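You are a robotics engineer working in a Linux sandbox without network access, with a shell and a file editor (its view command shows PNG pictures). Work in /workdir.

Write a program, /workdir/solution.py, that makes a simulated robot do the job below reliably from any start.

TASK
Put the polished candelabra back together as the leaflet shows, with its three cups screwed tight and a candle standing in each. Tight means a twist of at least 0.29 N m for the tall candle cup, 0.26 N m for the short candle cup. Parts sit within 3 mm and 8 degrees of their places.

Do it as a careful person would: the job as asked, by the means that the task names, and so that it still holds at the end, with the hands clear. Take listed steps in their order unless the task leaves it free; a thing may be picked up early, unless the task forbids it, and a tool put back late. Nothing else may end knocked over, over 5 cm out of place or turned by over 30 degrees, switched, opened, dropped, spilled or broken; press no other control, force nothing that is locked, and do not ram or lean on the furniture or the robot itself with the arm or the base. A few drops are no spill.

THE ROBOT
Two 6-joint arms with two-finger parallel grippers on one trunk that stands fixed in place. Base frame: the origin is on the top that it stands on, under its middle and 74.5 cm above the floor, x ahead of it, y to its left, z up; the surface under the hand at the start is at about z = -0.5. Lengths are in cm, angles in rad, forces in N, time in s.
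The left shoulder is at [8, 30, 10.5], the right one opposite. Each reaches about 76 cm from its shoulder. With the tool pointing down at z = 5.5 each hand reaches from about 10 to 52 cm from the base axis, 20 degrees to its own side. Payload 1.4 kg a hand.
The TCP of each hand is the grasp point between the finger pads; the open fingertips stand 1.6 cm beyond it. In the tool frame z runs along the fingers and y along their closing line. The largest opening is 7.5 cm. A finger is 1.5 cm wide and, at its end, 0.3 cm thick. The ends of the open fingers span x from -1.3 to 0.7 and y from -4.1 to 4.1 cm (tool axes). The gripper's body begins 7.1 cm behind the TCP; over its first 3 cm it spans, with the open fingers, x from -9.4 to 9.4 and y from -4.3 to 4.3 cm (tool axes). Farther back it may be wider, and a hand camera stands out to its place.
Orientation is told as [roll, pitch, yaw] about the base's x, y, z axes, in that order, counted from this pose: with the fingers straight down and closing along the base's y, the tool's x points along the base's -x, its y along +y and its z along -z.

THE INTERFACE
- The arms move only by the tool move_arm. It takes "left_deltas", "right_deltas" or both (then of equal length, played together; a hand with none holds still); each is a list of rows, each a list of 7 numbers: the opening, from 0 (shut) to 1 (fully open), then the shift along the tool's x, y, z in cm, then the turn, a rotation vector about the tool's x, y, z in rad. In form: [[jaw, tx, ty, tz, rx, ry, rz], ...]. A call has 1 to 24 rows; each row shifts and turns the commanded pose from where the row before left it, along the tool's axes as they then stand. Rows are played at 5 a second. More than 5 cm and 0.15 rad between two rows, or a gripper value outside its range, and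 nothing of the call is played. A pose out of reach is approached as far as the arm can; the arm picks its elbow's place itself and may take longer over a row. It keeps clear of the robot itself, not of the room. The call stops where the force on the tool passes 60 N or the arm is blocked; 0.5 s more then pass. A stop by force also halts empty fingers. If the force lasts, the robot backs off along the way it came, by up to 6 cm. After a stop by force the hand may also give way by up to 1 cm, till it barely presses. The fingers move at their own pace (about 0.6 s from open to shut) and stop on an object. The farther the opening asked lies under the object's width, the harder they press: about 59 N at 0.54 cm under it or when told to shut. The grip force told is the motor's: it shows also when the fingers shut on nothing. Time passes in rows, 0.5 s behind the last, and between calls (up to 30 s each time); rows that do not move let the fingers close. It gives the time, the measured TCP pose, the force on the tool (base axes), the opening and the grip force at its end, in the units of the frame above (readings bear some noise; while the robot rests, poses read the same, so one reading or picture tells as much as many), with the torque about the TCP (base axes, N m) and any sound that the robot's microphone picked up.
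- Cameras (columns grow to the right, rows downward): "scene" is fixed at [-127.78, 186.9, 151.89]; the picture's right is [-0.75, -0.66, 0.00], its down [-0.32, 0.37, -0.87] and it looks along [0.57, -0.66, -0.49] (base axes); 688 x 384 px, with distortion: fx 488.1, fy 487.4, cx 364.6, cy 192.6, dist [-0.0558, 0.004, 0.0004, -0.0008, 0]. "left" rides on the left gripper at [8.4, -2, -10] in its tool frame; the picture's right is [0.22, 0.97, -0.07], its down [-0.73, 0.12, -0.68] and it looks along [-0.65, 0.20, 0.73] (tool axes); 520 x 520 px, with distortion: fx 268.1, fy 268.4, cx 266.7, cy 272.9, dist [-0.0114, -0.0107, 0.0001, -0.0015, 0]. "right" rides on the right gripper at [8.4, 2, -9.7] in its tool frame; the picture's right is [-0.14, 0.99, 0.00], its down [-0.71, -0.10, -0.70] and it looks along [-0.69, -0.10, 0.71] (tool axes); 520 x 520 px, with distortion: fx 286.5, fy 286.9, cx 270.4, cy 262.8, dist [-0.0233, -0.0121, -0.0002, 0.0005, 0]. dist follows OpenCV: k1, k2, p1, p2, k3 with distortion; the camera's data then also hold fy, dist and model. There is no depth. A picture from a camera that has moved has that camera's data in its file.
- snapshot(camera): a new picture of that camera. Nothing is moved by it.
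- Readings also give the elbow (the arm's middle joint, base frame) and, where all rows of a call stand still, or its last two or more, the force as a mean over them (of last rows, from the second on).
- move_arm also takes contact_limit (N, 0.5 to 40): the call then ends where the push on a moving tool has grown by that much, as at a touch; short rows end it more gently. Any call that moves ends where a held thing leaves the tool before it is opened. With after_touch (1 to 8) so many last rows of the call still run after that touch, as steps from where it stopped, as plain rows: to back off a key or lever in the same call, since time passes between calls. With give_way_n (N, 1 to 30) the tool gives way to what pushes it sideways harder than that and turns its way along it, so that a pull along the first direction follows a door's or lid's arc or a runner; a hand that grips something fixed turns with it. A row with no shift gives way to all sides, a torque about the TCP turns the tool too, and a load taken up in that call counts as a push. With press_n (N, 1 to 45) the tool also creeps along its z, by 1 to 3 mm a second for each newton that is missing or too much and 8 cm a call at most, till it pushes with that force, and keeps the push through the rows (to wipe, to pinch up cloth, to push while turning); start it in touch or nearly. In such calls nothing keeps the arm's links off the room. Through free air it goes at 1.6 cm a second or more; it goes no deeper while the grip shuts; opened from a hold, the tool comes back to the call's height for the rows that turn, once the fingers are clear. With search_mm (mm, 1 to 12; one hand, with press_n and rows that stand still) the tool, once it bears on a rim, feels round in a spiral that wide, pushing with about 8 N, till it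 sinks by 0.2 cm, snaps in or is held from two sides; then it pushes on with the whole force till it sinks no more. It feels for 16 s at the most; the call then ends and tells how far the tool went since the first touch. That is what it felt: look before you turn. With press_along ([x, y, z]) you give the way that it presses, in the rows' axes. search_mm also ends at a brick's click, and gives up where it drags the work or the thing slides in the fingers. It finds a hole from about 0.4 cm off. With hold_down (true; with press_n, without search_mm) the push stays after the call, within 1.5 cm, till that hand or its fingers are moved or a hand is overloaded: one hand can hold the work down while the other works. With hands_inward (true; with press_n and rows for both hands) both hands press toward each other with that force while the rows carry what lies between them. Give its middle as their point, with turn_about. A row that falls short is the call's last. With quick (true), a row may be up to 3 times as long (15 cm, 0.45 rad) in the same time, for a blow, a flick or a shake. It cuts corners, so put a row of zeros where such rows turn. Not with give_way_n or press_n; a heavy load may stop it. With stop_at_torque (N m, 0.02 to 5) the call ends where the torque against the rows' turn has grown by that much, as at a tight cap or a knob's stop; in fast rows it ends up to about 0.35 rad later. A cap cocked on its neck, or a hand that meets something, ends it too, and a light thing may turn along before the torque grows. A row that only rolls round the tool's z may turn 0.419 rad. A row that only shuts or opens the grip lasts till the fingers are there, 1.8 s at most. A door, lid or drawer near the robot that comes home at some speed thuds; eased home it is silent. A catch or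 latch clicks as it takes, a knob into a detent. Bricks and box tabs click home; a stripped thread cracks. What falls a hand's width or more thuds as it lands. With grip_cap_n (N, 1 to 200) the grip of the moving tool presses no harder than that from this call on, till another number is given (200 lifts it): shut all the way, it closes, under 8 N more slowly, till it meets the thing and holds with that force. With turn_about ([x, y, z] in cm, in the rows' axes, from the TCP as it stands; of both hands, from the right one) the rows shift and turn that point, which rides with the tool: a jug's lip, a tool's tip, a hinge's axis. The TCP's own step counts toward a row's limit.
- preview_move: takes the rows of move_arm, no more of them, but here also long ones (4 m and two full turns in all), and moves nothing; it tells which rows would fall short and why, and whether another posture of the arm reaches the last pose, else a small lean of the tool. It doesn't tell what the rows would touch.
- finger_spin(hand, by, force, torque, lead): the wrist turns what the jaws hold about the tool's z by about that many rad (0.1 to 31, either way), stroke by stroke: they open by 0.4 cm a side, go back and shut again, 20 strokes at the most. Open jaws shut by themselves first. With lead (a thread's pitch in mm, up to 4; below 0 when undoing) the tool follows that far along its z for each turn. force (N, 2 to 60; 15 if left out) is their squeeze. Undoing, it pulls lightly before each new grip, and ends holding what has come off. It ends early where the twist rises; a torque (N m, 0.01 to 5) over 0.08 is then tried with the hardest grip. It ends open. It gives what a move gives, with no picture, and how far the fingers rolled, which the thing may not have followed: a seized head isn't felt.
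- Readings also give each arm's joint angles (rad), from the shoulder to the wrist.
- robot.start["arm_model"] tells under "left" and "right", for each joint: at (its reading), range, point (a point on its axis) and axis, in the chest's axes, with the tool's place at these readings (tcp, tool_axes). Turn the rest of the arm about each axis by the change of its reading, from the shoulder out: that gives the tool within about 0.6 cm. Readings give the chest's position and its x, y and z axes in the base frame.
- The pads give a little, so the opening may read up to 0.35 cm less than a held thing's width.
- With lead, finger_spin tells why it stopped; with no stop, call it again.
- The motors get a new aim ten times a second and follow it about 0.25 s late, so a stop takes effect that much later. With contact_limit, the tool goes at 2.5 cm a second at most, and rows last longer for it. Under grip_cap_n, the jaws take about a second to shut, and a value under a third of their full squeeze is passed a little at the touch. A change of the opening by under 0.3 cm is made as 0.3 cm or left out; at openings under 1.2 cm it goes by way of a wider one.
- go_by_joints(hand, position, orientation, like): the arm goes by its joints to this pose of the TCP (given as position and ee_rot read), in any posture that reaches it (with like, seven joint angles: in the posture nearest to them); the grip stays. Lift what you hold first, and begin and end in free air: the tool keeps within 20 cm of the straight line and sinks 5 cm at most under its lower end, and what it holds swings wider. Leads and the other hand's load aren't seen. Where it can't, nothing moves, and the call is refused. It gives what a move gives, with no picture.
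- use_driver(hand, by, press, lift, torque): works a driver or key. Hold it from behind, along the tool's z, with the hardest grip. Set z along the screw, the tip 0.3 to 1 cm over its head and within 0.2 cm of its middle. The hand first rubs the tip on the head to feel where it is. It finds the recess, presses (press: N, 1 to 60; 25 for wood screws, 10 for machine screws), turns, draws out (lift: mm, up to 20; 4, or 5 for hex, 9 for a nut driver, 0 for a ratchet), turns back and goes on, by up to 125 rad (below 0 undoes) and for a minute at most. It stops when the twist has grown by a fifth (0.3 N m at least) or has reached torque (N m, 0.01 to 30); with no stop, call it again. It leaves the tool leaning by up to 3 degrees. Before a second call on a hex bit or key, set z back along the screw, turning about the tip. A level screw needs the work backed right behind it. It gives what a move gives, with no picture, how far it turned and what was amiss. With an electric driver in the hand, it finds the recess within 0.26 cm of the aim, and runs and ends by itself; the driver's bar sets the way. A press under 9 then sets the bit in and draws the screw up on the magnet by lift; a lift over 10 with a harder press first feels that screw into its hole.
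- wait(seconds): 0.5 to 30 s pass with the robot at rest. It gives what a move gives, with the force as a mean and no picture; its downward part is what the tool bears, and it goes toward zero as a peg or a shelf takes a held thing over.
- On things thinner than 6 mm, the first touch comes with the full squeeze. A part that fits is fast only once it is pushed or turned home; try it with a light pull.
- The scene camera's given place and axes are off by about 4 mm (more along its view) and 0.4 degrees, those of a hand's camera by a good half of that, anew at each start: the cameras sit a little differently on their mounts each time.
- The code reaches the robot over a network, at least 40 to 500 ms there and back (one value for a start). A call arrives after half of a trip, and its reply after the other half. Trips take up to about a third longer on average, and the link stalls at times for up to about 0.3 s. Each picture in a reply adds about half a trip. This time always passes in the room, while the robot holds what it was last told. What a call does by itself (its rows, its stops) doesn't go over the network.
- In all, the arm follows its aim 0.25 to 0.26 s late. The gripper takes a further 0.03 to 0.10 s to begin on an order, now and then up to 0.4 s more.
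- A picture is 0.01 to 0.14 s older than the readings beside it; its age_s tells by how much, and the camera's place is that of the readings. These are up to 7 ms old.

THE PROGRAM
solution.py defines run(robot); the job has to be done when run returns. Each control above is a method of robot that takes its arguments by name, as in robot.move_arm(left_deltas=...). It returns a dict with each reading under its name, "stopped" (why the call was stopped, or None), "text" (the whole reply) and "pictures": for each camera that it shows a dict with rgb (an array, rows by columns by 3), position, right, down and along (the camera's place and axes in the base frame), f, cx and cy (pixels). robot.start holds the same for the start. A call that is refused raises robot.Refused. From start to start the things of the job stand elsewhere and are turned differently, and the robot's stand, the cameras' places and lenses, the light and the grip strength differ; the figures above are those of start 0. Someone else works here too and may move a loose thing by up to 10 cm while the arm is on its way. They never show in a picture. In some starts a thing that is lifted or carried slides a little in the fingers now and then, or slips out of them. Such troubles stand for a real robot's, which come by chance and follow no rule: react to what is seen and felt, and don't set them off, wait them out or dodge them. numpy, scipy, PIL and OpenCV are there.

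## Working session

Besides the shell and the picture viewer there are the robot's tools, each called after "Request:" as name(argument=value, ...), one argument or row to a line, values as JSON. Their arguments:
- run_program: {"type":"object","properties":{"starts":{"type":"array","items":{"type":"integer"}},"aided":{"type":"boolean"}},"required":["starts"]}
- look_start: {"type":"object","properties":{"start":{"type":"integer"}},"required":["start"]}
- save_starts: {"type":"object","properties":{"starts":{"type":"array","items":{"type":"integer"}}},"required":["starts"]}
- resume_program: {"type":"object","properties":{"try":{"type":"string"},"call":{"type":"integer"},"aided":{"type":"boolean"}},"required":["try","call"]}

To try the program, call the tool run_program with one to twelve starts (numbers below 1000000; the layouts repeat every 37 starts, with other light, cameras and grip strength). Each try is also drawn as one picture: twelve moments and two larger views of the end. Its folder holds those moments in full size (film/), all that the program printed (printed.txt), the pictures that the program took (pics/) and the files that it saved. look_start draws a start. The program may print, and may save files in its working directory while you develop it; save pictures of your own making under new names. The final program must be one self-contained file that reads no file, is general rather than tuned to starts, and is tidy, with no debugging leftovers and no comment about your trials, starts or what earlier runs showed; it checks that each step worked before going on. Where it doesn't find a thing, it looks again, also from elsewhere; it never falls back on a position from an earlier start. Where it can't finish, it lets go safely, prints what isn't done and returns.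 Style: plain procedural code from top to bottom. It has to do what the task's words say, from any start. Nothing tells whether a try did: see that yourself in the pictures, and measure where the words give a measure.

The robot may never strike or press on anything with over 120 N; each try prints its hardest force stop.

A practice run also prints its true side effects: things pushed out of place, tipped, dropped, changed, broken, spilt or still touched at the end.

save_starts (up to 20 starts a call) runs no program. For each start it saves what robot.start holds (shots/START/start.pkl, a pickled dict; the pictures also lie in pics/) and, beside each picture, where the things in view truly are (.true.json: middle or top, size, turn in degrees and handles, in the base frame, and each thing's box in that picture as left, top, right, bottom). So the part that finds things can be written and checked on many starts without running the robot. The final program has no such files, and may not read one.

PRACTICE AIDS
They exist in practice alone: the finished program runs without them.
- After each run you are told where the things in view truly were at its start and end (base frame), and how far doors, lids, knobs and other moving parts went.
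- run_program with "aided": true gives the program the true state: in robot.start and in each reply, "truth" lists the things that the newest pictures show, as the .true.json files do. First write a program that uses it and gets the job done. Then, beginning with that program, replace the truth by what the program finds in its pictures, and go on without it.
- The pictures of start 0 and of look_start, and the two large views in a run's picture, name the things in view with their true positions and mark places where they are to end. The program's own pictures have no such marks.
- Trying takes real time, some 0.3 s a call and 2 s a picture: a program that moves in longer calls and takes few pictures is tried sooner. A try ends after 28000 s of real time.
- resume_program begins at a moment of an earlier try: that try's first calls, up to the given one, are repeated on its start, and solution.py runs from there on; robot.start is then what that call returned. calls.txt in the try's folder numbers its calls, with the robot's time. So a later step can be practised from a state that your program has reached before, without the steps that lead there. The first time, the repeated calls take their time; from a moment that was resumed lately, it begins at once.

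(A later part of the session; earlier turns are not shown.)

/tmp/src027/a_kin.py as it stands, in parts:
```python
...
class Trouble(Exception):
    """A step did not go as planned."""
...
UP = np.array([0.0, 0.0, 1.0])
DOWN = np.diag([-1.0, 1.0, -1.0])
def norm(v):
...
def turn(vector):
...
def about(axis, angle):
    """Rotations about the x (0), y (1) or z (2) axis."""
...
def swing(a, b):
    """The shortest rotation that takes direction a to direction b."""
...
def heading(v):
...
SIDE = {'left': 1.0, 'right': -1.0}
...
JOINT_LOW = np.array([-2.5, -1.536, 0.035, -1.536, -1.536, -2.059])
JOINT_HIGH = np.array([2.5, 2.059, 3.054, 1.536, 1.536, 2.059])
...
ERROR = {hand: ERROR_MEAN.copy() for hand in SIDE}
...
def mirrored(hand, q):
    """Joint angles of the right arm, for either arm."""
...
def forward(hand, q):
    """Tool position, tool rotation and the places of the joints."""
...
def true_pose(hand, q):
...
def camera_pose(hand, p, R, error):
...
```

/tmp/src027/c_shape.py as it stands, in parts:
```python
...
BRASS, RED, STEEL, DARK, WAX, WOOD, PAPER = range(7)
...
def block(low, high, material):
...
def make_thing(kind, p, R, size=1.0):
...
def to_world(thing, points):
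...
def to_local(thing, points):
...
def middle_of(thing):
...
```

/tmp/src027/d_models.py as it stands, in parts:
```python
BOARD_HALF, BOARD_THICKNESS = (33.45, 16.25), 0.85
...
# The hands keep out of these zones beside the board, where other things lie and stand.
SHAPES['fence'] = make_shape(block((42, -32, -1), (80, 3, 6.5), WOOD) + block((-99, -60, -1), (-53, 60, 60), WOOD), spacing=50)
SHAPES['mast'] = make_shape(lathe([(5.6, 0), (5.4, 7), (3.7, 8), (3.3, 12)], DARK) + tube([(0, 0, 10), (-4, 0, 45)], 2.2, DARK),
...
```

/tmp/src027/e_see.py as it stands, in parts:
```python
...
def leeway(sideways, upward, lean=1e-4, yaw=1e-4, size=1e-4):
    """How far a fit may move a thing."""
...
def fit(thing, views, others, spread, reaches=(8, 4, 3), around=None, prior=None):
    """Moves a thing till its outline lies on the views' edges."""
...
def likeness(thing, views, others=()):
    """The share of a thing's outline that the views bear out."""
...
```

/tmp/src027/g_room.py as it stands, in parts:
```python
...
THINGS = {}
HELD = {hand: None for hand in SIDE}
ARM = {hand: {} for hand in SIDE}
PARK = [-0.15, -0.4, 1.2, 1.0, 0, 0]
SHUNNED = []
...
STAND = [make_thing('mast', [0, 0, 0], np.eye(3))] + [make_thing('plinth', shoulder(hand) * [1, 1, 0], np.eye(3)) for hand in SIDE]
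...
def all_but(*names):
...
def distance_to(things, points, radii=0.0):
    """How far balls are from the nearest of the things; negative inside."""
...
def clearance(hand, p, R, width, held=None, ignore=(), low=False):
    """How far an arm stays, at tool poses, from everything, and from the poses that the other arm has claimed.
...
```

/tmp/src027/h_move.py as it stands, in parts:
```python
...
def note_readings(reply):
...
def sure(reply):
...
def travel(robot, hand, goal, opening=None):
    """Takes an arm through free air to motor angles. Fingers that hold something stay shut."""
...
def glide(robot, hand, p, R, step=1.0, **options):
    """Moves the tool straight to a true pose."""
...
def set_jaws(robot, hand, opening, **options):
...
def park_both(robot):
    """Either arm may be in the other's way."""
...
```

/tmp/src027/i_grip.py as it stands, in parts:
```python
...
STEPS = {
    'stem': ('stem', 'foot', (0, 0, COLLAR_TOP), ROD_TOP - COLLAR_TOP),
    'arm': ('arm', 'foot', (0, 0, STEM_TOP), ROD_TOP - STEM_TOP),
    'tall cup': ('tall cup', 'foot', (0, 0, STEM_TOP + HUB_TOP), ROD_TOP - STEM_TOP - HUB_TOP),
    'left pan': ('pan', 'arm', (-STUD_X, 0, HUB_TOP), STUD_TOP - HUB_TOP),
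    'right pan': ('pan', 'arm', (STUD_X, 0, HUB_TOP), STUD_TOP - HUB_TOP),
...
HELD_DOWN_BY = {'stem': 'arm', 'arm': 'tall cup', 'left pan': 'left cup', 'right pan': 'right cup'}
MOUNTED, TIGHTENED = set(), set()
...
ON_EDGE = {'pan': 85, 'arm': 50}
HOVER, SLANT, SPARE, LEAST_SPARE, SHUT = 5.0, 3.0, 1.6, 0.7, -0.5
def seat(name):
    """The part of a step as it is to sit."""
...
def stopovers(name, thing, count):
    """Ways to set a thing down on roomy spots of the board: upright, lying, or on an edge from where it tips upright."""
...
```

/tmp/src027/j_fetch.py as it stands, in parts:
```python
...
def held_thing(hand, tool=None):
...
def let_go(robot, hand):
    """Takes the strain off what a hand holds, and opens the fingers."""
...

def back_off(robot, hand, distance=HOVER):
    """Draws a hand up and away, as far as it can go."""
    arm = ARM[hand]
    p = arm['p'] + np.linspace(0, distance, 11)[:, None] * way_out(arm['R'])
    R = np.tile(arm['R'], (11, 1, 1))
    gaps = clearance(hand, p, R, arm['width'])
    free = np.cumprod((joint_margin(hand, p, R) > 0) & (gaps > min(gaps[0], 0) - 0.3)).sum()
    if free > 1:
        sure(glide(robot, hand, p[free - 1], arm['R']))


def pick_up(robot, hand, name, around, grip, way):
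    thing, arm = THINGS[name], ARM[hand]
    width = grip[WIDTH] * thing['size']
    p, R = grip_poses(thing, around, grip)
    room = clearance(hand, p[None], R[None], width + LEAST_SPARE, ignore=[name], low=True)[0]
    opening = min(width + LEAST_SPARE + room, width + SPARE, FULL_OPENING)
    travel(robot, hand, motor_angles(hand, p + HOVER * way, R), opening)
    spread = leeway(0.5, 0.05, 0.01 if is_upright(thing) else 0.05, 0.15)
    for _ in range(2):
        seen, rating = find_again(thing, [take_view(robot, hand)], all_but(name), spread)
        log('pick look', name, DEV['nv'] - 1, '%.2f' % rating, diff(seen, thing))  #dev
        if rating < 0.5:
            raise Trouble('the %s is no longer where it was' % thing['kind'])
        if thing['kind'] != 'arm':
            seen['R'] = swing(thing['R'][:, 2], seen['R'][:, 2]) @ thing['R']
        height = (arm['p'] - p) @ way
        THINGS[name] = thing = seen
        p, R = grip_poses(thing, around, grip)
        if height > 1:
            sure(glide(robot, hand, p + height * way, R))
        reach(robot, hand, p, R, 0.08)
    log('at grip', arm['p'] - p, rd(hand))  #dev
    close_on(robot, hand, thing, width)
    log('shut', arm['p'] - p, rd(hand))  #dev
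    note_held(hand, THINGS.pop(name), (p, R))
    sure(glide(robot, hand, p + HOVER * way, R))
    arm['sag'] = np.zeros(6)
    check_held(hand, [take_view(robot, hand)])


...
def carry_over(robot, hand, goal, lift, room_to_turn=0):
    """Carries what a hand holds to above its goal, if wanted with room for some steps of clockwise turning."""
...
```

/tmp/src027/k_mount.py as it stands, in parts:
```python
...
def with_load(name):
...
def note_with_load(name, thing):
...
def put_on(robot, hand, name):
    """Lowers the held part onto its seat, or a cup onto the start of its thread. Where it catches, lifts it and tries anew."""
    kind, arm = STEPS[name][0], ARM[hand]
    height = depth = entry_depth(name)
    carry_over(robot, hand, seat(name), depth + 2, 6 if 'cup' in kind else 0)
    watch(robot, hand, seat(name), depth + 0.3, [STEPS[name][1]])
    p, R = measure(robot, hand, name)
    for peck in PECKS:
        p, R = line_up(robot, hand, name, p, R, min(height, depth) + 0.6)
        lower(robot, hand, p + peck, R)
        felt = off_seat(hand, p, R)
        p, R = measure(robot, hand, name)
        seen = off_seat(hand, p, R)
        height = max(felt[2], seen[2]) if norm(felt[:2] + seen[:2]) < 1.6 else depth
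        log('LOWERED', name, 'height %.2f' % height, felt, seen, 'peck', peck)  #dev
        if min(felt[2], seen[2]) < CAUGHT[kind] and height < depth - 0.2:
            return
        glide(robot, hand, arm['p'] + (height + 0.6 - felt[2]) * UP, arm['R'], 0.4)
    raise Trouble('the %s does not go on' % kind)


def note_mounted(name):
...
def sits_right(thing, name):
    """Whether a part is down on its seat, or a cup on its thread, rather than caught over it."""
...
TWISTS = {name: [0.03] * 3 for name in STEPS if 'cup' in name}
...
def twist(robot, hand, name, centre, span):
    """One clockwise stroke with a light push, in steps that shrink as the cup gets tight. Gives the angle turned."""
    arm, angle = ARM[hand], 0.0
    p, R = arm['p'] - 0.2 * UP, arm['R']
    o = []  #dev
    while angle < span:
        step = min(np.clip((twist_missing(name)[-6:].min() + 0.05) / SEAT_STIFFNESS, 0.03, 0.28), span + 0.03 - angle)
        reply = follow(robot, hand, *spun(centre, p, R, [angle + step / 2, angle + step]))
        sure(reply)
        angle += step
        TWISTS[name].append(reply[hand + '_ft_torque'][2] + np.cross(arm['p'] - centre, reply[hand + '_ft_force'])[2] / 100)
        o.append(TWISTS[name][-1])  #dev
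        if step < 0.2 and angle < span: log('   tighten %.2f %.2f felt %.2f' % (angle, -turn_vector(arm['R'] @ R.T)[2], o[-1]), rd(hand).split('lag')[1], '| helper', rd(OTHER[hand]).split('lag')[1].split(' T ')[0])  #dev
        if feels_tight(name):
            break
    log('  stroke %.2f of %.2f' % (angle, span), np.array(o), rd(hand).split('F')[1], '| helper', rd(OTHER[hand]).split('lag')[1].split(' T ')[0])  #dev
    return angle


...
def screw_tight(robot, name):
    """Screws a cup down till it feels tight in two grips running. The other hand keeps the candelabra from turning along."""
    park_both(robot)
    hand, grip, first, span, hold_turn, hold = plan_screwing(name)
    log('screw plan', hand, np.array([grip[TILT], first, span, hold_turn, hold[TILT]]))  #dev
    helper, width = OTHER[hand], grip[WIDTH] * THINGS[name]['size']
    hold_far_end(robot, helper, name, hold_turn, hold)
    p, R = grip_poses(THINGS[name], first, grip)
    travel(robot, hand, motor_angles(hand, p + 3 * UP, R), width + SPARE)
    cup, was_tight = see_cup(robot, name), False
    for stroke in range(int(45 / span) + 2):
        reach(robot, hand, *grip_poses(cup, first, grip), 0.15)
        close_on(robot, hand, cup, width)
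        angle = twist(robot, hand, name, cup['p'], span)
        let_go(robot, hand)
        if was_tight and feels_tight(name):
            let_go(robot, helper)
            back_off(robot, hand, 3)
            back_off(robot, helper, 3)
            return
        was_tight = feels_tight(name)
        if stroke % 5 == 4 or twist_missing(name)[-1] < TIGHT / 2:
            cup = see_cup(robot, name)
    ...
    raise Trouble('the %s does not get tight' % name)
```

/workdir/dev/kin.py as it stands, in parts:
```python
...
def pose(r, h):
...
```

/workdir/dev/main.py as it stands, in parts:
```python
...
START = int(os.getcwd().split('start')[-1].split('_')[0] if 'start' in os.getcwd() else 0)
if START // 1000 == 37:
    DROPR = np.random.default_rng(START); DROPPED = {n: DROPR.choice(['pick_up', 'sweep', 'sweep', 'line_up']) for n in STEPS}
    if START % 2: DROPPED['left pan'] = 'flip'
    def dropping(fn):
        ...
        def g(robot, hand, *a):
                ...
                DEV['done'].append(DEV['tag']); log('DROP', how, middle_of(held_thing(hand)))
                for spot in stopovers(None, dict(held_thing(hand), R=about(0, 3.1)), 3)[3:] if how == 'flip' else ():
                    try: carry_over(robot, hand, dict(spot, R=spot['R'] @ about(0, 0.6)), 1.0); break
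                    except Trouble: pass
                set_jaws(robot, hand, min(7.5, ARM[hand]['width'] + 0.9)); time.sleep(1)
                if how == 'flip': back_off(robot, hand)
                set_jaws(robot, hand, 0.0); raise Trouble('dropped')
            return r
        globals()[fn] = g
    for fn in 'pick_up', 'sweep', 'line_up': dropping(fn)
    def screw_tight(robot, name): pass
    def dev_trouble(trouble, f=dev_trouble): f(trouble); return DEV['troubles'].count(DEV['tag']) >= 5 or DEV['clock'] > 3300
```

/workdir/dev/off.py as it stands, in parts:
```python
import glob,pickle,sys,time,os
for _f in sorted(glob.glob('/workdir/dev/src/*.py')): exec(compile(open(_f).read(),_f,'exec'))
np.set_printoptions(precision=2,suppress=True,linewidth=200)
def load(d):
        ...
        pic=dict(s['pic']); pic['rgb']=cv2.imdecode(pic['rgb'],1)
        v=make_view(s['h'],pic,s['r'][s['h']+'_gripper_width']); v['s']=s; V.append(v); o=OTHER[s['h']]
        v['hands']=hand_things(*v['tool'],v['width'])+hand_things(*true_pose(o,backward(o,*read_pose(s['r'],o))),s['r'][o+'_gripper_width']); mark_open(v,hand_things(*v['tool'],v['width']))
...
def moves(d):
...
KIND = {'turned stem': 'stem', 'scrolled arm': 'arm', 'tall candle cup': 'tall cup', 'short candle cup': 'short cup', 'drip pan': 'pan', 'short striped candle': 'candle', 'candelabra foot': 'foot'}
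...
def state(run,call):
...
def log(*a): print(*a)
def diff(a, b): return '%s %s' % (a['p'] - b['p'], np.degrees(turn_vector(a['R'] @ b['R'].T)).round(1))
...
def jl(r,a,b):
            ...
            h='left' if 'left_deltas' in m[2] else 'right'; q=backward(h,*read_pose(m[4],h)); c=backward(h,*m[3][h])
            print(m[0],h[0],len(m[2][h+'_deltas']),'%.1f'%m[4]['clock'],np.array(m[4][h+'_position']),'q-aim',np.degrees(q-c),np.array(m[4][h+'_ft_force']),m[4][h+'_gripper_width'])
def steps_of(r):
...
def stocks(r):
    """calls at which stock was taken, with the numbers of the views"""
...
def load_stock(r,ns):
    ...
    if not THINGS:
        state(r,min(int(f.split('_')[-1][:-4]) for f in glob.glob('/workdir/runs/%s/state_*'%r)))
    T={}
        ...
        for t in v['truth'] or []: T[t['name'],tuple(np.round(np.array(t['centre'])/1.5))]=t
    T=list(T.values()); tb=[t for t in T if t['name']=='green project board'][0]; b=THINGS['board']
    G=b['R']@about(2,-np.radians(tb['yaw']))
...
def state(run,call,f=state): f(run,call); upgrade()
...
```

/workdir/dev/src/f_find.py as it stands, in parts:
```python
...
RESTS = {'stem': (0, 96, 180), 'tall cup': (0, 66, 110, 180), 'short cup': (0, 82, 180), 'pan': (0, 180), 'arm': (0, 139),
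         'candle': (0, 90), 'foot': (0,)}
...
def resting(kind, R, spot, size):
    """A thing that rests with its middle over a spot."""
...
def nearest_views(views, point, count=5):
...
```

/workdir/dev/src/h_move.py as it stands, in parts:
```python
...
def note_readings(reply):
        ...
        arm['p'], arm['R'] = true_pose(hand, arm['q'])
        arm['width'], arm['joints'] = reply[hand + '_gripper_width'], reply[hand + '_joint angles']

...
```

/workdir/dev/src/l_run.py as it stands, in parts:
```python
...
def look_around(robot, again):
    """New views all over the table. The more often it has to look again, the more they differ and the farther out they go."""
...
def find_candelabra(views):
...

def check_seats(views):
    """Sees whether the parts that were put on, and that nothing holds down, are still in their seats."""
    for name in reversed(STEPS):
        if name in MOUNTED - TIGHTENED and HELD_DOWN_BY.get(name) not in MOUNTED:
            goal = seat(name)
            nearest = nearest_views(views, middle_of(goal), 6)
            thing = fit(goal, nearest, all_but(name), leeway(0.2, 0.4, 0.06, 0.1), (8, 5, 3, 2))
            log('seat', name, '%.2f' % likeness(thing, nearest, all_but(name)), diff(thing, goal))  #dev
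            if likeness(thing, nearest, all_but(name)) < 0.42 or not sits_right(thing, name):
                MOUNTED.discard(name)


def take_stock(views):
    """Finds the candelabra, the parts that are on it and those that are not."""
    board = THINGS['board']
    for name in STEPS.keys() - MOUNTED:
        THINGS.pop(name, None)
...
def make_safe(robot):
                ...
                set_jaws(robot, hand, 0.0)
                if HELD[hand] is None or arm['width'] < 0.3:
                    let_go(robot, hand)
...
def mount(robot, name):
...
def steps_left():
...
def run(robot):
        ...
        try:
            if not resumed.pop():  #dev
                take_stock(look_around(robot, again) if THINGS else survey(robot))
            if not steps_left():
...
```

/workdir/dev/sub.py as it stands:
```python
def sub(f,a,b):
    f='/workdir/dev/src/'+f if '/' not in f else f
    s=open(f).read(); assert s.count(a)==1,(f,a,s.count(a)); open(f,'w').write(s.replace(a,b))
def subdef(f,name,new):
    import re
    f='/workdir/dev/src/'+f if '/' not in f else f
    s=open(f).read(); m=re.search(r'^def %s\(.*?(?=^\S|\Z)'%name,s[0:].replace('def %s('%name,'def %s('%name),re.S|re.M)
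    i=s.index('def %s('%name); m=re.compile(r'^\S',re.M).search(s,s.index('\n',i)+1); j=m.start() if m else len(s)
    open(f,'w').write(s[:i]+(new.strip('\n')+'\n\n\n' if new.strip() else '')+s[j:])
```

View /tmp/a.png

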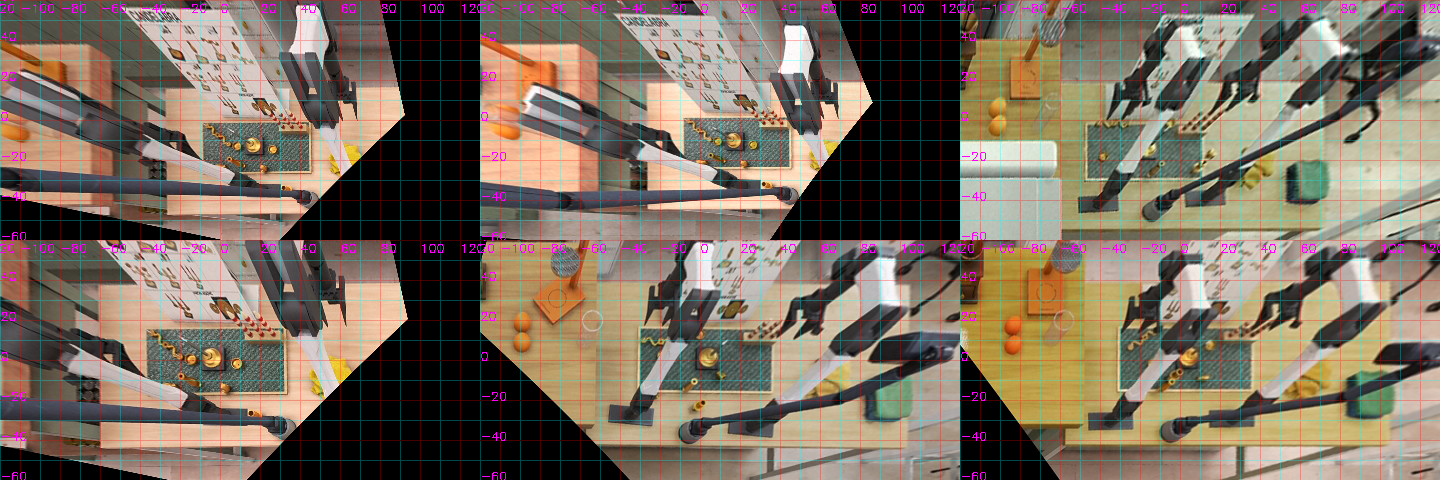

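```bash
cd /workdir/dev; cat > /tmp/e.py <<'E'
exec(open('/workdir/dev/sub.py').read())
sub('d_models.py',"+ block((-99, -60, -1), (-53, 60, 60), WOOD), spacing=50)","+ block((-99, -60, -1), (-58, 60, 30), WOOD)\n                             + block((-99, -60, 30), (-64, 60, 60), WOOD), spacing=50)")
subdef('l_run.py','check_seats','''
def check_seats(views):
    """Sees whether the parts that nothing holds down are still in their seats, and whether the next one has fallen into its own."""
    doubtful = [name for name in STEPS if name not in MOUNTED][:1]
    for name in doubtful:
        note_mounted(name)
    for name in reversed(STEPS):
        if name in MOUNTED - TIGHTENED and HELD_DOWN_BY.get(name) not in MOUNTED:
            goal = seat(name)
            nearest = nearest_views(views, middle_of(goal), 6)
            thing = fit(goal, nearest, all_but(name), leeway(0.2, 0.4, 0.06, 0.1), (8, 5, 3, 2))
            log('seat', name, '%.2f' % likeness(thing, nearest, all_but(name)), diff(thing, goal), name in doubtful)  #dev
            if likeness(thing, nearest, all_but(name)) < (0.55 if name in doubtful else 0.42) or not sits_right(thing, name):
                MOUNTED.discard(name)
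                del THINGS[name]
''')
E
python3 /tmp/e.py; cat > /tmp/c.py <<'E'
exec(open('/workdir/dev/off.py').read())
cv2.setNumThreads(1)
L=[]; log=lambda *a:L.append(a)
for r in sys.argv[1:]:
    o=[]
    for c,ns in stocks(r).items():
        V,T=load_stock(r,ns); L.clear(); TIGHTENED.clear(); was=set(MOUNTED)
        for name in STEPS.keys()-MOUNTED: THINGS.pop(name,None)
        try: find_candelabra(V); check_seats(V)
        except Trouble as e: o.append(str(e))
        o+=['%d %s %s%s'%(c,l[1],l[2],'?' if l[4] else '') for l in L if l[0]=='seat' and (float(l[2])>.3 if l[4] else float(l[2])<.62)]+([was^MOUNTED] if was^MOUNTED else [])
    print(r,*o,sep=' | ',flush=True)
E
export OMP_NUM_THREADS=1; python3 /tmp/c.py 029_start{37006,54,21,22,24,25,17,26} 027_start{15,16,18,19,20} > /tmp/o1 & python3 /tmp/c.py 022_start370{00,05,09} 021_start{0,1,2,3,4,5,6,7,8,9} >/tmp/o2; wait; cat /tmp/o1 /tmp/o2; ./ev '029_start??$' ; for s in 17 54 21 22 24 25 26; do ./ev 029_start$s 'REGAIN|LOWERED.*height [1-9]' 110; done
```

```text
029_start37006 | 342 arm 0.81? | {'arm'} | 405 stem 0.46? | 472 stem 0.50?
029_start54 | 472 left pan 0.32? | 607 left cup 0.53? | 1302 tall cup 0.54
029_start21 | 437 left pan 0.32? | 525 left pan 0.42?
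029_start22 | 411 left pan 0.40?
029_start24
029_start25
029_start17 | 1252 right cup 0.59 | 1252 left cup 0.58
029_start26
027_start15
027_start16 | 497 left pan 0.37?
027_start18
027_start19
027_start20 | 1023 right candle 0.61
022_start37000 | 510 right pan 0.32? | 615 left cup 0.45? | 650 left cup 0.50? | 684 left cup 0.36?
022_start37005 | 95 stem 0.82? | {'stem'}
022_start37009 | 597 left pan 0.81? | {'left pan'} | 666 right pan 0.31? | 700 right pan 0.39?
021_start0
021_start1 | 775 right cup 0.38? | 867 right cup 0.33?
021_start2 | 38 stem 0.31?
021_start3
021_start4 | 556 right pan 0.34? | 676 left cup 0.38? | 717 left cup 0.39?
021_start5 | 830 right cup 0.41? | 863 right cup 0.43? | 898 right cup 0.52?
021_start6 | 486 left pan 0.33? | 536 left pan 0.32?
021_start7 | 483 right pan 0.32? | 802 right cup 0.51? | 836 right cup 0.34? | 871 right cup 0.38?
021_start8 | 969 right cup 0.41? | 1001 right cup 0.41? | 1099 right cup 0.39?
021_start9 | 913 right cup 0.35? | 982 right cup 0.37?
== 029_start??$*
== 029_start17
469 suppressed there is no free way for the right arm
809 REGAIN left [-.24 -.54 .56 -1.35 -.84 -1.8]
1093 REGAIN right [2.36 -.42 1.44 -1.27 2.01 .05]
1252 END [] None
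== 029_start54
90 REGAIN right [-0. -.87 1.72 -.67 .2 .13]
148 REGAIN left [-.05 .19 .16 1.83 -.69 .76]
432 SAID stopped in row 4 (left hand): the held thing left the tool
432 TROUBLE left pan a move was stopped: stopped in row 4 (left hand): the held thing left the tool
568 SAID stopped in row 7 (left hand): the held thing left the tool
568 TROUBLE left cup a move was stopped: stopped in row 7 (left hand): the held thing left the tool
594 REGAIN right [-.53 1.27 -2.92 2.37 .71 -1.24]
913 REGAIN right [.12 -.85 1.59 -1.24 .1 .07]
1129 REGAIN left [-.39 -.18 .53 -1.97 -0. -1.57]
1134 REGAIN right [-.47 -.86 1.57 -.91 -.56 -.22]
1302 END [] ['left pan', 'left cup']
== 029_start21
143 TROUBLE tall cup the tall cup is no longer where it was 
398 SAID stopped in row 6 (left hand): the held thing left the tool
398 TROUBLE left pan a move was stopped: stopped in row 6 (left hand): the held thing left the tool
432 REGAIN right [-.89 -.69 1.1 -2.2 -.46 -1.99]
453 SAID stopped in row 4 (left hand): the held thing left the tool
453 TROUBLE left pan a move was stopped: stopped in row 4 (left hand): the held thing left the tool
495 REGAIN right [-.88 .22 -.14 1.36 .89 -1.45]
688 REGAIN right [-.02 -1.23 2.09 -.86 0. .07]
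1227 END [] ['tall cup', 'left pan', 'left pan']
== 029_start22
114 REGAIN right [.17 .8 -.59 1.5 .64 .59]
138 LOWERED arm height 1.14 [-.1 .09 .99] [-.1 .1 1.14] peck [0. 0. 0.]
374 TROUBLE left pan the pan is no longer where it was 
729 REGAIN left [-.01 -.31 1.58 -.3 .26 .4]
1077 END [] ['left pan']
== 029_start24
42 TROUBLE stem the stem is no longer where it was 
1098 END [] ['stem']
== 029_start25
52 SAID stopped in row 7 (left hand): the held thing left the tool
52 TROUBLE stem a move was stopped: stopped in row 7 (left hand): the held thing left the tool
108 REGAIN right [-.15 -.47 1.94 -.37 .41 .27]
127 suppressed there is no free way for the left arm
143 REGAIN left [.1 .26 -.59 1.57 .45 -.31]
434 REGAIN right [-1.11 .41 -.09 -.23 -1.52 -.41]
792 REGAIN left [.3 -.9 1.65 -1.03 .06 .12]
1012 REGAIN right [.18 .74 -1.53 .99 -.13 -.25]
1096 END [] ['stem']
== 029_start26
410 REGAIN right [.51 1.03 -1.49 1.03 .84 .18]
867 REGAIN right [-1.46 .54 -.38 -.01 -1.6 -.77]
1052 END [] Nonegrep: /workdir/runs/029_start??$*/log.txt: No such file or directory
```

```bash
cd /workdir/dev; cat > /tmp/c.py <<'E'
exec(open('/workdir/dev/off.py').read())
jl('029_start37003',449,458)
import re
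F=[]
for r in glob.glob('/workdir/runs/02[179]_start*'):
    M={m[0]:m for m in moves(r)}
    for l in open(r+'/log.txt'):
        if '] shut' in l:
            m=M[int(l[1:].split()[0])+1]; h='left' if 'left_deltas' in m[2] else 'right'; F.append(m[4][h+'_ft_force'][2])
print(len(F),np.sort(F)[:10],np.median(F))
E
python3 /tmp/c.py; cat ../runs/029_start37003/printed.txt | tail -5; grep -c . ../runs/029_start21/log.txt; grep SAVE ../runs/029_start21/log.txt
```

```text
449 r 1 797.6 [34.69  2.29 18.5 ] q-aim [-0.01  0.14 -0.21  0.63 -0.08  0.12] [ 1.   0.9 -0.3] 2.98
450 r 1 798.5 [34.68  2.29 18.48] q-aim [-0.05  0.16 -0.16  0.71 -0.11  0.16] [ 0.7  0.7 -0.3] 2.98
451 r 1 799.3 [34.72  2.22 18.36] q-aim [-0.15  0.27 -0.26  0.85 -0.1   0.19] [-0.5  0.3 -0.4] 2.98
452 r 1 800.3 [34.81  2.33 18.37] q-aim [-0.11  0.23 -0.2   0.38 -0.14 -0.11] [1.  1.1 0.5] 3.89
453 r 1 802.4 [34.82  2.35 18.36] q-aim [-0.1   0.05  0.14 -0.02 -0.11 -0.06] [1.1 0.5 1.2] 3.0
454 r 1 803.2 [34.82  2.35 18.36] q-aim [-0.1   0.05  0.14 -0.02 -0.11 -0.06] [0.5 0.7 2.4] 3.0
455 r 5 804.9 [33.78  1.02 21.58] q-aim [ -0.09   3.36 -13.68  15.68   0.29  -0.44] [ -0.7  -1.4 -18.6] 3.0
456 l 13 808.1 [33.15 34.06 46.55] q-aim [ 27.67   6.19 -70.29  41.52 -34.89  29.29] [-0.4  0.2 -1.6] 7.49
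458 r 8 811.3 [ 27.29 -12.98  18.84] q-aim [ -3.74 -29.98  36.16  -1.98  17.44  27.75] [  1.7   0.7 -14.4] 2.98
276 [-4.1 -3.8 -3.8 -3.4 -3.4 -3.3 -3.3 -3.2 -3.1 -3.1] -1.3
Taking a new look: the right arm did not get where it was sent
Taking a new look: the right arm did not get where it was sent
Taking a new look: the right arm did not get where it was sent
Taking a new look: the right arm did not get where it was sent
Not done: tall cup, left pan, right pan, left cup, right cup, left candle, middle candle, right candle
628
[38 90s c26] SAVE before stem
[92 186s c28] SAVE before arm
[138 255s c31] SAVE before tall cup
[178 354s c41] SAVE before tall cup
[224 431s c43] SAVE before screwing tall cup
[378 667s c47] SAVE before left pan
[437 791s c58] SAVE before left pan
[525 990s c73] SAVE before left pan
[565 1055s c76] SAVE before right pan
[610 1124s c78] SAVE before left cup
[688 1277s c100] SAVE before screwing left cup
[853 1533s c104] SAVE before right cup
[903 1626s c116] SAVE before screwing right cup
[1048 1851s c120] SAVE before left candle
[1094 1922s c123] SAVE before middle candle
[1142 1996s c126] SAVE before right candle
```

```bash
cd /workdir/dev; cat > /tmp/e.py <<'E'
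exec(open('/workdir/dev/sub.py').read())
sub('l_run.py',"0.55 if name in doubtful","0.65 if name in doubtful")
sub('j_fetch.py','''def back_off(robot''','''def lift_to(robot, hand, p, R, step=1.0):
    """Raises a hand. If the whole candelabra hangs on the part that it holds, puts that back and lets go."""
    start = ARM[hand]['p'], ARM[hand]['R']
    reply = glide(robot, hand, p, R, step)
    sure(reply)
    if HELD[hand] and reply[hand + '_ft_force'][2] < -10:
        glide(robot, hand, *start, 0.3)
        let_go(robot, hand)
        raise Trouble('a part is fast on the candelabra')


def back_off(robot''')
sub('j_fetch.py',"sure(glide(robot, hand, p[free - 1], arm['R']))","lift_to(robot, hand, p[free - 1], arm['R'])")
sub('j_fetch.py',"sure(glide(robot, hand, p + HOVER * way, R))","lift_to(robot, hand, p + HOVER * way, R)")
sub('k_mount.py',"glide(robot, hand, arm['p'] + (height + 0.6 - felt[2]) * UP, arm['R'], 0.4)","lift_to(robot, hand, arm['p'] + (height + 0.6 - felt[2]) * UP, arm['R'], 0.4)")
sub('l_run.py',"if HELD[hand] is None or arm['width'] < 0.3:","if HELD[hand] is None or arm['width'] < 0.3 or sits_right(held_thing(hand), steps_left()[0]):")
E
python3 /tmp/e.py; cat > mock.py <<'E'
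# whole job with a perfect robot and perfect sight, on made-up layouts: mock.py seed...
exec(open('/workdir/dev/off.py').read())
import json,traceback
L=[]; log=lambda *a:L.append(a); save=shot=lambda *a:0; rd=lambda *a:'lag F T  T '; truth=lambda *a:''
class Robot:
    class Refused(Exception): pass
    def __init__(s): s.pose={h:forward(h,mirrored(h,PARK))[:2] for h in SIDE}; s.w={h:7.5 for h in SIDE}
    def reply(s):
        r={'stopped':None,'text':''}
        for h,(p,R) in s.pose.items(): r.update({h+'_position':p,h+'_ee_rot':Rotation.from_matrix(R@DOWN).as_euler('xyz'),h+'_gripper_width':s.w[h],h+'_joint angles':0,h+'_ft_force':np.zeros(3),h+'_ft_torque':np.zeros(3)})
        return r
    def move_arm(s,**k):
        for h in SIDE:
            for row in k.get(h+'_deltas',[]):
                p,R=s.pose[h]; s.pose[h]=p+R@row[1:4],R@turn(row[4:])
                if row[0]: s.w[h]=row[0]*7.5
        return s.reply()
    def go_by_joints(s,**k): return s.reply()
def is_allowed(*a): return True
def close_on(robot,hand,thing,width): robot.w[hand]=width; set_jaws(robot,hand,0.)
def take_view(robot,hand):
    a=ARM[hand]; return dict(n=0,tool=(a['p'],a['R']),p=camera_pose(hand,a['p'],a['R'],ERROR[hand])[0])
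def find_again(t,*a):
    t=dict(t)
    if t['kind'] in ON_EDGE and .05<t['R'][2,2]<.7 and not any(HELD.values()): t=resting(t['kind'],swing(t['R'][:,2],UP)@t['R'],np.r_[middle_of(t)[:2],THINGS['board']['p'][2]],t['size'])
    return t,.9
def fit(t,*a,**k): return dict(t)
def pinpoint(t,*a): return dict(t),np.zeros((2,3))
def lower(robot,hand,p,R): glide(robot,hand,p,R)
def feels_tight(name): return len(TWISTS[name])>25
def layout(s):
    T={}
    for f in glob.glob('/workdir/shots/%d/pics/*.true.json'%s):
        j=json.load(open(f))
        for t in j if isinstance(j,list) else j['things']: T[t['name'],tuple(t['centre'])]=t
    return list(T.values())
def setup(seed):
    g=np.random.default_rng(seed); rs=sorted(glob.glob('/workdir/runs/02[79]_start??')); r=rs[g.integers(len(rs))]
    state(r.split('/')[-1],min(int(f.split('_')[-1][:-4]) for f in glob.glob(r+'/state_*'))); TIGHTENED.clear(); SHUNNED.clear(); HELD.update(left=None,right=None)
    while True:
        T=layout(g.integers(27))
        if sum(t['name'] in KIND for t in T)==11: break
    tb=[t for t in T if t['name']=='green project board'][0]; size=tb['size'][0]/66.9; z=THINGS['board']['p'][2]
    while True:
        b=make_thing('board',[g.uniform(29.5,39),g.uniform(-13,15) if g.random()<.6 else g.uniform(15,40),z],about(2,np.radians(g.uniform(-105,-75))),size)
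        THINGS.update(board=b,ground=dict(b,kind='ground'),fence=dict(b,kind='fence',size=1.),foot=dict(b,kind='foot'),leaflet=make_thing('leaflet',to_world(b,[g.uniform(-4,12),18.4,-.85]),b['R']))
        for n in STEPS: THINGS.pop(n,None)
        ok=True
        for t in sorted(T,key=lambda t:-t['centre'][1]):
            k=KIND.get(t['name'],'foot')
            if k=='foot': continue
            c=b['p']+b['R']@((np.array(t['centre'])-tb['centre'])@about(2,np.radians(tb['yaw'])))
            c[2]=z-.85*(np.abs(to_local(b,c)[:2])>BOARD_HALF).any()
            lean=min(RESTS[k],key=lambda l:abs(l-t['tilt']))
            th=resting(k,b['R']@about(2,np.radians(t['yaw']-tb['yaw']) if k=='arm' else g.uniform(0,7))@about(1,np.radians(lean)),c,size)
            ok&=distance_to(STAND,c[None])[0]>3 and c[0]>3
            THINGS[[n for n in STEPS if STEPS[n][0]==k and n not in THINGS][0]]=th
        if ok: break
    robot=Robot(); note_readings(robot.reply())
    for h,a in ARM.items(): a.update(aim=robot.pose[h],opening=7.5,sag=np.zeros(6),claims=[])
    for n in TWISTS: TWISTS[n]=[.03]*3
    return robot,b
if sys.argv[0].endswith('mock.py'):
  for seed in map(int,sys.argv[1:]):
    robot,b=setup(seed); L.clear(); t0=time.process_time(); o=[]
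    try:
        n='look'; nv=len(look_around(robot,1)); o+=['views %d'%nv]*(nv<14)
        for n in STEPS:
            L.clear(); mount(robot,n)
            if 'cup' in n: f=with_load('foot'); note_with_load('foot',dict(f,R=about(2,-.06)@f['R']))
            for l in L:
                if l[0]=='plan' and float(l[4].split()[0])<-7: o.append('%s plan %s'%(n,l[4]))
                if l[0]=='screw plan' and l[2][2]<1: o.append('%s span %.1f'%(n,l[2][2]))
            w=[l[0].split() for l in L if l[0].startswith('watch')][-1]
            if float(w[2])>30.1 or abs(float(w[4]))>.6 or float(w[6])>.7: o.append(n+' watch '+' '.join(w[2::2]))
        park_both(robot)
    except Trouble as e: o.append('FAIL %s: %s %s'%(n,e,[f.name for f in traceback.extract_tb(e.__traceback__)][2:]))
    print(seed,b['p'][:2].round(),'%.0f'%np.degrees(heading(b['R'][:,0])),'%.0fs'%(time.process_time()-t0),*o,sep=' | ',flush=True)
E
export OMP_NUM_THREADS=1; python3 mock.py 0 1 2 3 > /tmp/o1 2>&1 & python3 mock.py 4 5 6 7 > /tmp/o2 2>&1; wait; cat /tmp/o1 /tmp/o2
```

```text
0 | [36. 25.] | -101 | 20s
1 | [39. 14.] | -96 | 53s
2 | [36. 32.] | -93 | 25s
3 | [ 37. -10.] | -92 | 55s
4 | [34. 17.] | -87 | 40s
5 | [37. -5.] | -103 | 52s
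6 | [33. -3.] | -75 | 38s
7 | [38. 21.] | -96 | 33s
```

```bash
cd /workdir/dev; export OMP_NUM_THREADS=1; python3 mock.py $(seq 8 2 100) > /tmp/o1 2>&1 & python3 mock.py $(seq 9 2 101) > /tmp/o2 2>&1; wait; cat /tmp/o1 /tmp/o2 | grep -v 's$' | cut -c1-260
```

```text
Still running in the background as job /tmp/bash_jobs.1000/9b4c08855dfe (pid 9290).
```

```bash
sleep 500; cat /tmp/o1 /tmp/o2 | wc -l; cat /tmp/o1 /tmp/o2 | grep -v 's$' | cut -c1-260; pgrep -f mock.py
```

```text
75
8 | [39.  9.] | -79 | 36s | left cup plan -7.2 here -4.2
24 | [33.  1.] | -88 | 12s | FAIL left cup: the short cup had to be pushed free ['fetch']
44 | [30. 38.] | -89 | 18s | arm watch 29.9 0.85 0.16
13 | [38. 22.] | -103 | 25s | arm watch 15.4 -0.93 0.36
35 | [34. 39.] | -102 | 45s | arm watch 30.1 0.64 0.27 | right pan watch 28.6 0.71 0.28
9292
9295
```

```bash
cd /workdir/dev; cat > final.py <<'E'
import glob,re,sys
s='\n\n\n'.join(open(f).read().strip('\n') for f in sorted(glob.glob('/workdir/dev/src/*.py')))+'\n'
s=s.replace("            if not resumed.pop():  #dev\n    ","")
s=''.join(l for l in s.splitlines(True) if not l.rstrip().endswith('#dev'))
assert not re.search(r'\bDEV\b|[^.]\blog\(|\bshot\(|#dev',s)
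open(sys.argv[1],'w').write(s); compile(s,'x','exec')
print(len(s.splitlines()),'lines;',sum(len(l)>120 for l in s.splitlines()),'over 120')
E
cat > /tmp/e.py <<'E'
exec(open('/workdir/dev/sub.py').read())
sub('/workdir/dev/main.py',"DROPPED = {n: DROPR.choice(['pick_up', 'sweep', 'sweep', 'line_up']) for n in STEPS}","DROPPED = {n: DROPR.choice(['pick_up', 'sweep', 'sweep', 'sweep']) for n in list(STEPS)[4:]}")
sub('/workdir/dev/main.py',"    if START % 2: DROPPED","    DROPPED")
sub('/workdir/dev/main.py','''                for spot in stopovers(None, dict(held_thing(hand), R=about(0, 3.1)), 3)[3:] if how == 'flip' else ():
                    try: carry_over(robot, hand, dict(spot, R=spot['R'] @ about(0, 0.6)), 1.0); break
                    except Trouble: pass
''','''                if how == 'flip':
                    q = DROPR.uniform(JOINT_LOW + .12, JOINT_HIGH - .12, (600000, 6)); p, R = true_pose(hand, q); l = to_local(THINGS['board'], p)
                    c = (R @ HELD[hand]['R'])[:, 2, 2] + .03 * p[:, 2] + .3 * np.abs(R[:, 2, 1]) + 9 * ((np.abs(l[:, :2]) > [26, 9]).any(1) | (q[:, 2] < .7) | (R[:, 2, 2] > .25) | (norm(l[:, :2]) < 13))
                    k = np.argsort(c)[:600]; k = k[clearance(hand, p[k], R[k], 7.5, HELD[hand]) > 2.5]
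                    for j in k[:5]:
                        try: travel(robot, hand, q[j]); log('DROP flipped', held_thing(hand)['R'][:, 2], p[j]); break
                        except NoWay: pass
''')
sub('/workdir/dev/main.py',"min(7.5, ARM[hand]['width'] + 0.9))","min(7.5, ARM[hand]['width'] + 0.9 + 2 * (how == 'flip')))")
E
python3 /tmp/e.py; python3 final.py /tmp/final.py; cat /tmp/o1 /tmp/o2 | wc -l;  cat /tmp/o1 /tmp/o2 | grep -v 's$' | cut -c1-260; python3 -m pyflakes /tmp/final.py; python3 -m pycodestyle --version; python3 -m black --version; awk 'length>120 && !/#dev/{print length}' src/*.py | sort -n | uniq -c | tr '\n' ' '
```

```text
1991 lines; 63 over 120
82
8 | [39.  9.] | -79 | 36s | left cup plan -7.2 here -4.2
24 | [33.  1.] | -88 | 12s | FAIL left cup: the short cup had to be pushed free ['fetch']
44 | [30. 38.] | -89 | 18s | arm watch 29.9 0.85 0.16
86 | [31. 24.] | -94 | 36s | stem plan -7.3 here -4.8
13 | [38. 22.] | -103 | 25s | arm watch 15.4 -0.93 0.36
35 | [34. 39.] | -102 | 45s | arm watch 30.1 0.64 0.27 | right pan watch 28.6 0.71 0.28
      7 121       4 122       5 123       6 124       5 125       2 126       5 127       4 128       2 129       5 130       5 131       4 132       3 134       2 135       1 136       1 137       2 140 
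python3.13: No module named pyflakes
python3.13: No module named pycodestyle
python3.13: No module named black
```

```bash
cd /workdir/dev; awk 'length>120 && !/#dev/{print substr(FILENAME,5,1) FNR ":" $0}' src/*.py | sed -E 's/: +/: /'
```

```text
d6: 'tall cup': [(1.22, 0), (1.22, 0.5), (0.82, 0.95), (0.82, 1.9), (2.36, 2.52), (2.36, 2.76), (1.42, 2.85), (1.42, 4.9),
d8: 'short cup': [(1.03, 0), (1.03, 0.35), (0.75, 0.6), (0.75, 1.15), (1.25, 1.5), (1.42, 1.9), (1.42, 3.5), (1.52, 3.57), (1.52, 3.8)],
d14:SHAPES = {kind: make_shape(lathe(PROFILES[kind], BRASS), [(circle(*ring), BRASS) for ring in rings]) for kind, rings in BORES.items()}
d24: + block((-0.47, -0.47, COLLAR_TOP), (0.47, 0.47, SQUARE_TOP), STEEL) + lathe([(0.37, SQUARE_TOP), (0.37, ROD_TOP)], STEEL))
d27:SCROLL = np.array([[x, 1.6 * np.sin(2 * np.pi * (x - 1.15) / 6.4), 0.55] for x in (1.3, 2, 2.5, 3, 3.5, 5.2, 5.7, 6.2, 6.7, 7.4)])
d36: block((-33.45, -16.25, -9), (33.45, 16.25, 0), WOOD) + block((-99, -99, -30), (99, 99, -BOARD_THICKNESS), WOOD), spacing=50)
d43:SHAPES['mast'] = make_shape(lathe([(5.6, 0), (5.4, 7), (3.7, 8), (3.3, 12)], DARK) + tube([(0, 0, 10), (-4, 0, 45)], 2.2, DARK),
d48:FINGER = [(np.array([[0.7, 0, 1.5], [-0.5, 0, 1.5], [0.7, 0.3, 1.5], [-0.5, 0.3, 1.5], [0.7, 0.8, -1.2], [-3.0, 0.7, -1.2],
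d54:SHAPES['palm'] = make_shape(block((-9.4, -4.4, -10), (0.9, 4.4, -6.3), DARK) + tube([(-4.4, 0, -10), (-4.4, 0, -20)], 3.6, DARK)
e14: return [make_thing('palm', p, R)] + [make_thing('finger', p + R[:, 1] * s * width / 2, R * [1, s, 1]) for s in (1, -1)]
e46: return values.reshape((-1,) + image.shape[2:])[:len(flat)].reshape(pixels.shape[:-1] + image.shape[2:]).astype(np.float32)
e80: """The points of a thing's outline that a view shows, with their outward normals and the contrast in hue across them."""
e146: gone = np.r_[pivot - middle_of(start), turn_vector(thing['R'] @ start['R'].T), thing['size'] / start['size'] - 1]
e152: x = np.linalg.solve(J.T @ (J * w[:, None]) + np.diag(trust), J.T @ (w * (pull @ offsets) / mass) - trust * gone)
e154: thing.update(p=pivot + x[:3] + (1 + x[6]) * R @ (thing['p'] - pivot), R=R @ thing['R'], size=thing['size'] * (1 + x[6]))
e166: inside, outside = (sample(view['hues'], edge['pixels'] + step * edge['normals']) / 255 for step in (-1.5, 3))
e182: seen = [A @ (fit(thing, [view], others, spread, reaches, (point, radius))['p'] - thing['p']) for A, view in zip(across, views)]
f34: table = ((np.abs(local[..., 0]) > 35) | (local[..., 1] < -18)) & (np.abs(local[..., 0]) < 43) & (local[..., 1] < 14) & (x > 11)
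f58: tries = [make_thing('leaflet', to_world(board, [x, BOARD_HALF[1] + 2.2, -BOARD_THICKNESS]), board['R']) for x in range(-18, 19, 2)]
f64:RESTS = {'stem': (0, 96, 180), 'tall cup': (0, 66, 110, 180), 'short cup': (0, 82, 180), 'pan': (0, 180), 'arm': (0, 139),
f73: counts = {lean: 4 * (kind == 'foot') or (1 if lean % 180 == 0 else 32 if kind == 'candle' else 16) for lean in RESTS[kind]}
f75: return [about(2, whole * k / count) @ about(1, np.radians(lean)) for lean, count in counts.items() for k in range(count)]
f108: table = (floor[..., 0] > -3) & (floor[..., 0] < 66) & (np.abs(to_local(THINGS['board'], floor)[..., :2] - [8, 0]) < [55, 37]).all(-1)
f113: votes[where, level] = mean_seen(views, [view[colour] for view in views], floor[where] + level * CELL * UP, 0.5) / 255
f123: cells = np.vstack([np.c_[cells, np.full(len(cells), level)][where] for level, where in ((1, beyond > -0.5), (3, beyond < 2))])
f128: fill = np.array([[votes.take((cells @ strides)[:, None] + np.rint(to_world(thing, points) / CELL).astype(int) @ strides).mean(1)
f150: tries = sorted((judged(guess, views, others, leeway(1.5, 1.5, 0.5, 0.5)) for _, guess in tries[:count]), key=worth)
f161: sunk, afloat = -distance_to([THINGS['ground']], points).min(), distance_to([THINGS['ground']] + others, points).min()
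f201: candidates += [judged(guess, views, known + found) for guess in islice(guesses(kind, votes[colour]), 5 * len(missing) + 15)]
g10:STAND = [make_thing('mast', [0, 0, 0], np.eye(3))] + [make_thing('plinth', shoulder(hand) * [1, 1, 0], np.eye(3)) for hand in SIDE]
g73: return np.concatenate([[]] + [clearance(hand, p[k:k + 150], R[k:k + 150], width, held, ignore, low) for k in range(0, len(p), 150)])
g103: excess = max(norm(np.diff(p, axis=0)).max() / step, norm(turn_vector(R[1:] @ inverse(R[:-1]))).max() / step_turn)
g119: retreats = backward(hand, p + RANDOM.normal(size=(count // 5, 2, 3)) * 4 + 4 * (UP - R[..., 2]), R).reshape(-1, 6)
g123: nodes = np.clip(np.vstack([corners[2:], retreats, nodes]), JOINT_LOW + [0.1, 0.1, 0.6, 0.1, 0.15, 0.05], JOINT_HIGH - 0.1)
h16: return {hand + '_deltas': [[float(opening / FULL_OPENING), *((p - last_p) @ last_R).tolist(), *turn_vector(last_R.T @ R).tolist()]
h164: screens = hand_things(other['p'], other['R'], other['width']) + [t for name, t in THINGS.items() if name not in ignore]
h170: straight[straight] = clearance(hand, *true_pose(hand, arm['q'] + share * (goals[straight] - arm['q'])), FULL_OPENING) > 1.9
i22:# a drawback, the tilt about the closing line (0 is along the axis; more brings the camera down) and that line's own slope.
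i24:ACROSS = {'stem': [(2.2, -0.1, 0.4, 3.5, 0)], 'arm': [(0.95, 0.15, 1.0, 2.7, 0)], 'arm end': [(0.75, 0.15, 1.0, 2.7, 0)],
i28:LENGTHWISE = {'stem': (2.86, 0, 0.8, 5.72, 0.4), 'tall cup': (2.6, 0, 0.8, 5.2, 0.4), 'short cup': (1.9, 0, 0.8, 3.8, 0.4),
i57: """A direction in which open fingers slide past what lies between them: the steepest, or one slanted back along them."""
i91: rating = rate_poses(hand, *grip_poses(thing, around, grips[k]), grips[k, WIDTH] * thing['size'], lift, [body], [name], slant)
i96: """Ways to set a thing down on roomy spots of the board: upright, lying, or on an edge from where it tips upright."""
i119: """The hand, turn, grip and way out for a step's part, and where to set it down first if the grip does not serve its seat."""
i129: spots, onward = [None], [ratings(seat(name), entry_depth(name) + 2).max(2) - 0.8 * awkward - 8 * np.maximum(awkward - 0.5, 0)]
j100: rating = np.max([rate_poses(hand, p + short * UP, R, ARM[hand]['width'], lift - short) - 9 * short for short in (0, 0.6, 1.5)], 0)
j142: if reply['stopped'] or behind > 0.55 or (behind > 0.15 and pushes[-1] - np.median(pushes) > (3.5 if height < 0.5 else 6)):
j161: thing, rating = find_again(goal, both_views(robot, hand), all_but(), leeway(0.8, 0.05, 0.01 if is_upright(goal) else 0.08, 0.3))
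j177: turns = about(2, RANDOM.uniform(0, 2 * np.pi, 3000)) @ turn(RANDOM.normal(size=(3000, 3)) * [0.4, 0.7, 0]) @ DOWN
k12: return [rider for other in STEPS if other in MOUNTED and STEPS[other][1] == name for rider in [other] + riders(other)]
k17: return dict(thing, load=[dict(THINGS[rider], p=to_local(thing, THINGS[rider]['p']), R=thing['R'].T @ THINGS[rider]['R'])
k80: """Lowers the held part onto its seat, or a cup onto the start of its thread. Where it catches, lifts it and tries anew."""
k153: k, first = np.unravel_index(((steps >= 3) * 99 + steps - 15 * np.abs(TILTS[:, None] - 0.85)).argmax(), steps.shape)
k188: TWISTS[name].append(reply[hand + '_ft_torque'][2] + np.cross(arm['p'] - centre, reply[hand + '_ft_force'])[2] / 100)
k200: free = np.cumprod(rate_poses(hand, *spun(centre, arm['p'], arm['R'], angles), arm['width'], 3, ignore=[name]) > -2.2).sum()
k227: """Screws a cup down till it feels tight in two grips running. The other hand keeps the candelabra from turning along."""
l4:SURVEY = [[-0.12, -0.56, 1.98, 1.3, 0.4, 1.48], [0.52, 0.56, 1.17, 1.35, -1.0, 1.71], [-0.21, -0.23, 2.09, 1.12, -1.1, 1.68],
l5: [0.55, -0.37, 2.35, 0.2, -0.82, 1.4], [0.58, 0.29, 1.53, 1.38, -1.13, 0.0], [1.12, 0.02, 1.47, 1.25, -0.1, -0.99],
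l31: foot=dict(board, kind='foot'), leaflet=find_leaflet(views, board), mast=make_thing('mast', [0, 0, table], np.eye(3)))
l58: """New views all over the table. The more often it has to look again, the more they differ and the farther out they go."""
l89: """Sees whether the parts that nothing holds down are still in their seats, and whether the next one has fallen into its own."""
l99: if likeness(thing, nearest, all_but(name)) < (0.65 if name in doubtful else 0.42) or not sits_right(thing, name):
l113: likely += [dict(seat(name), p=seat(name)['p'] + height * UP) for name in wanted[:1] for height in (0.2, 1.0, entry_depth(name))]
```

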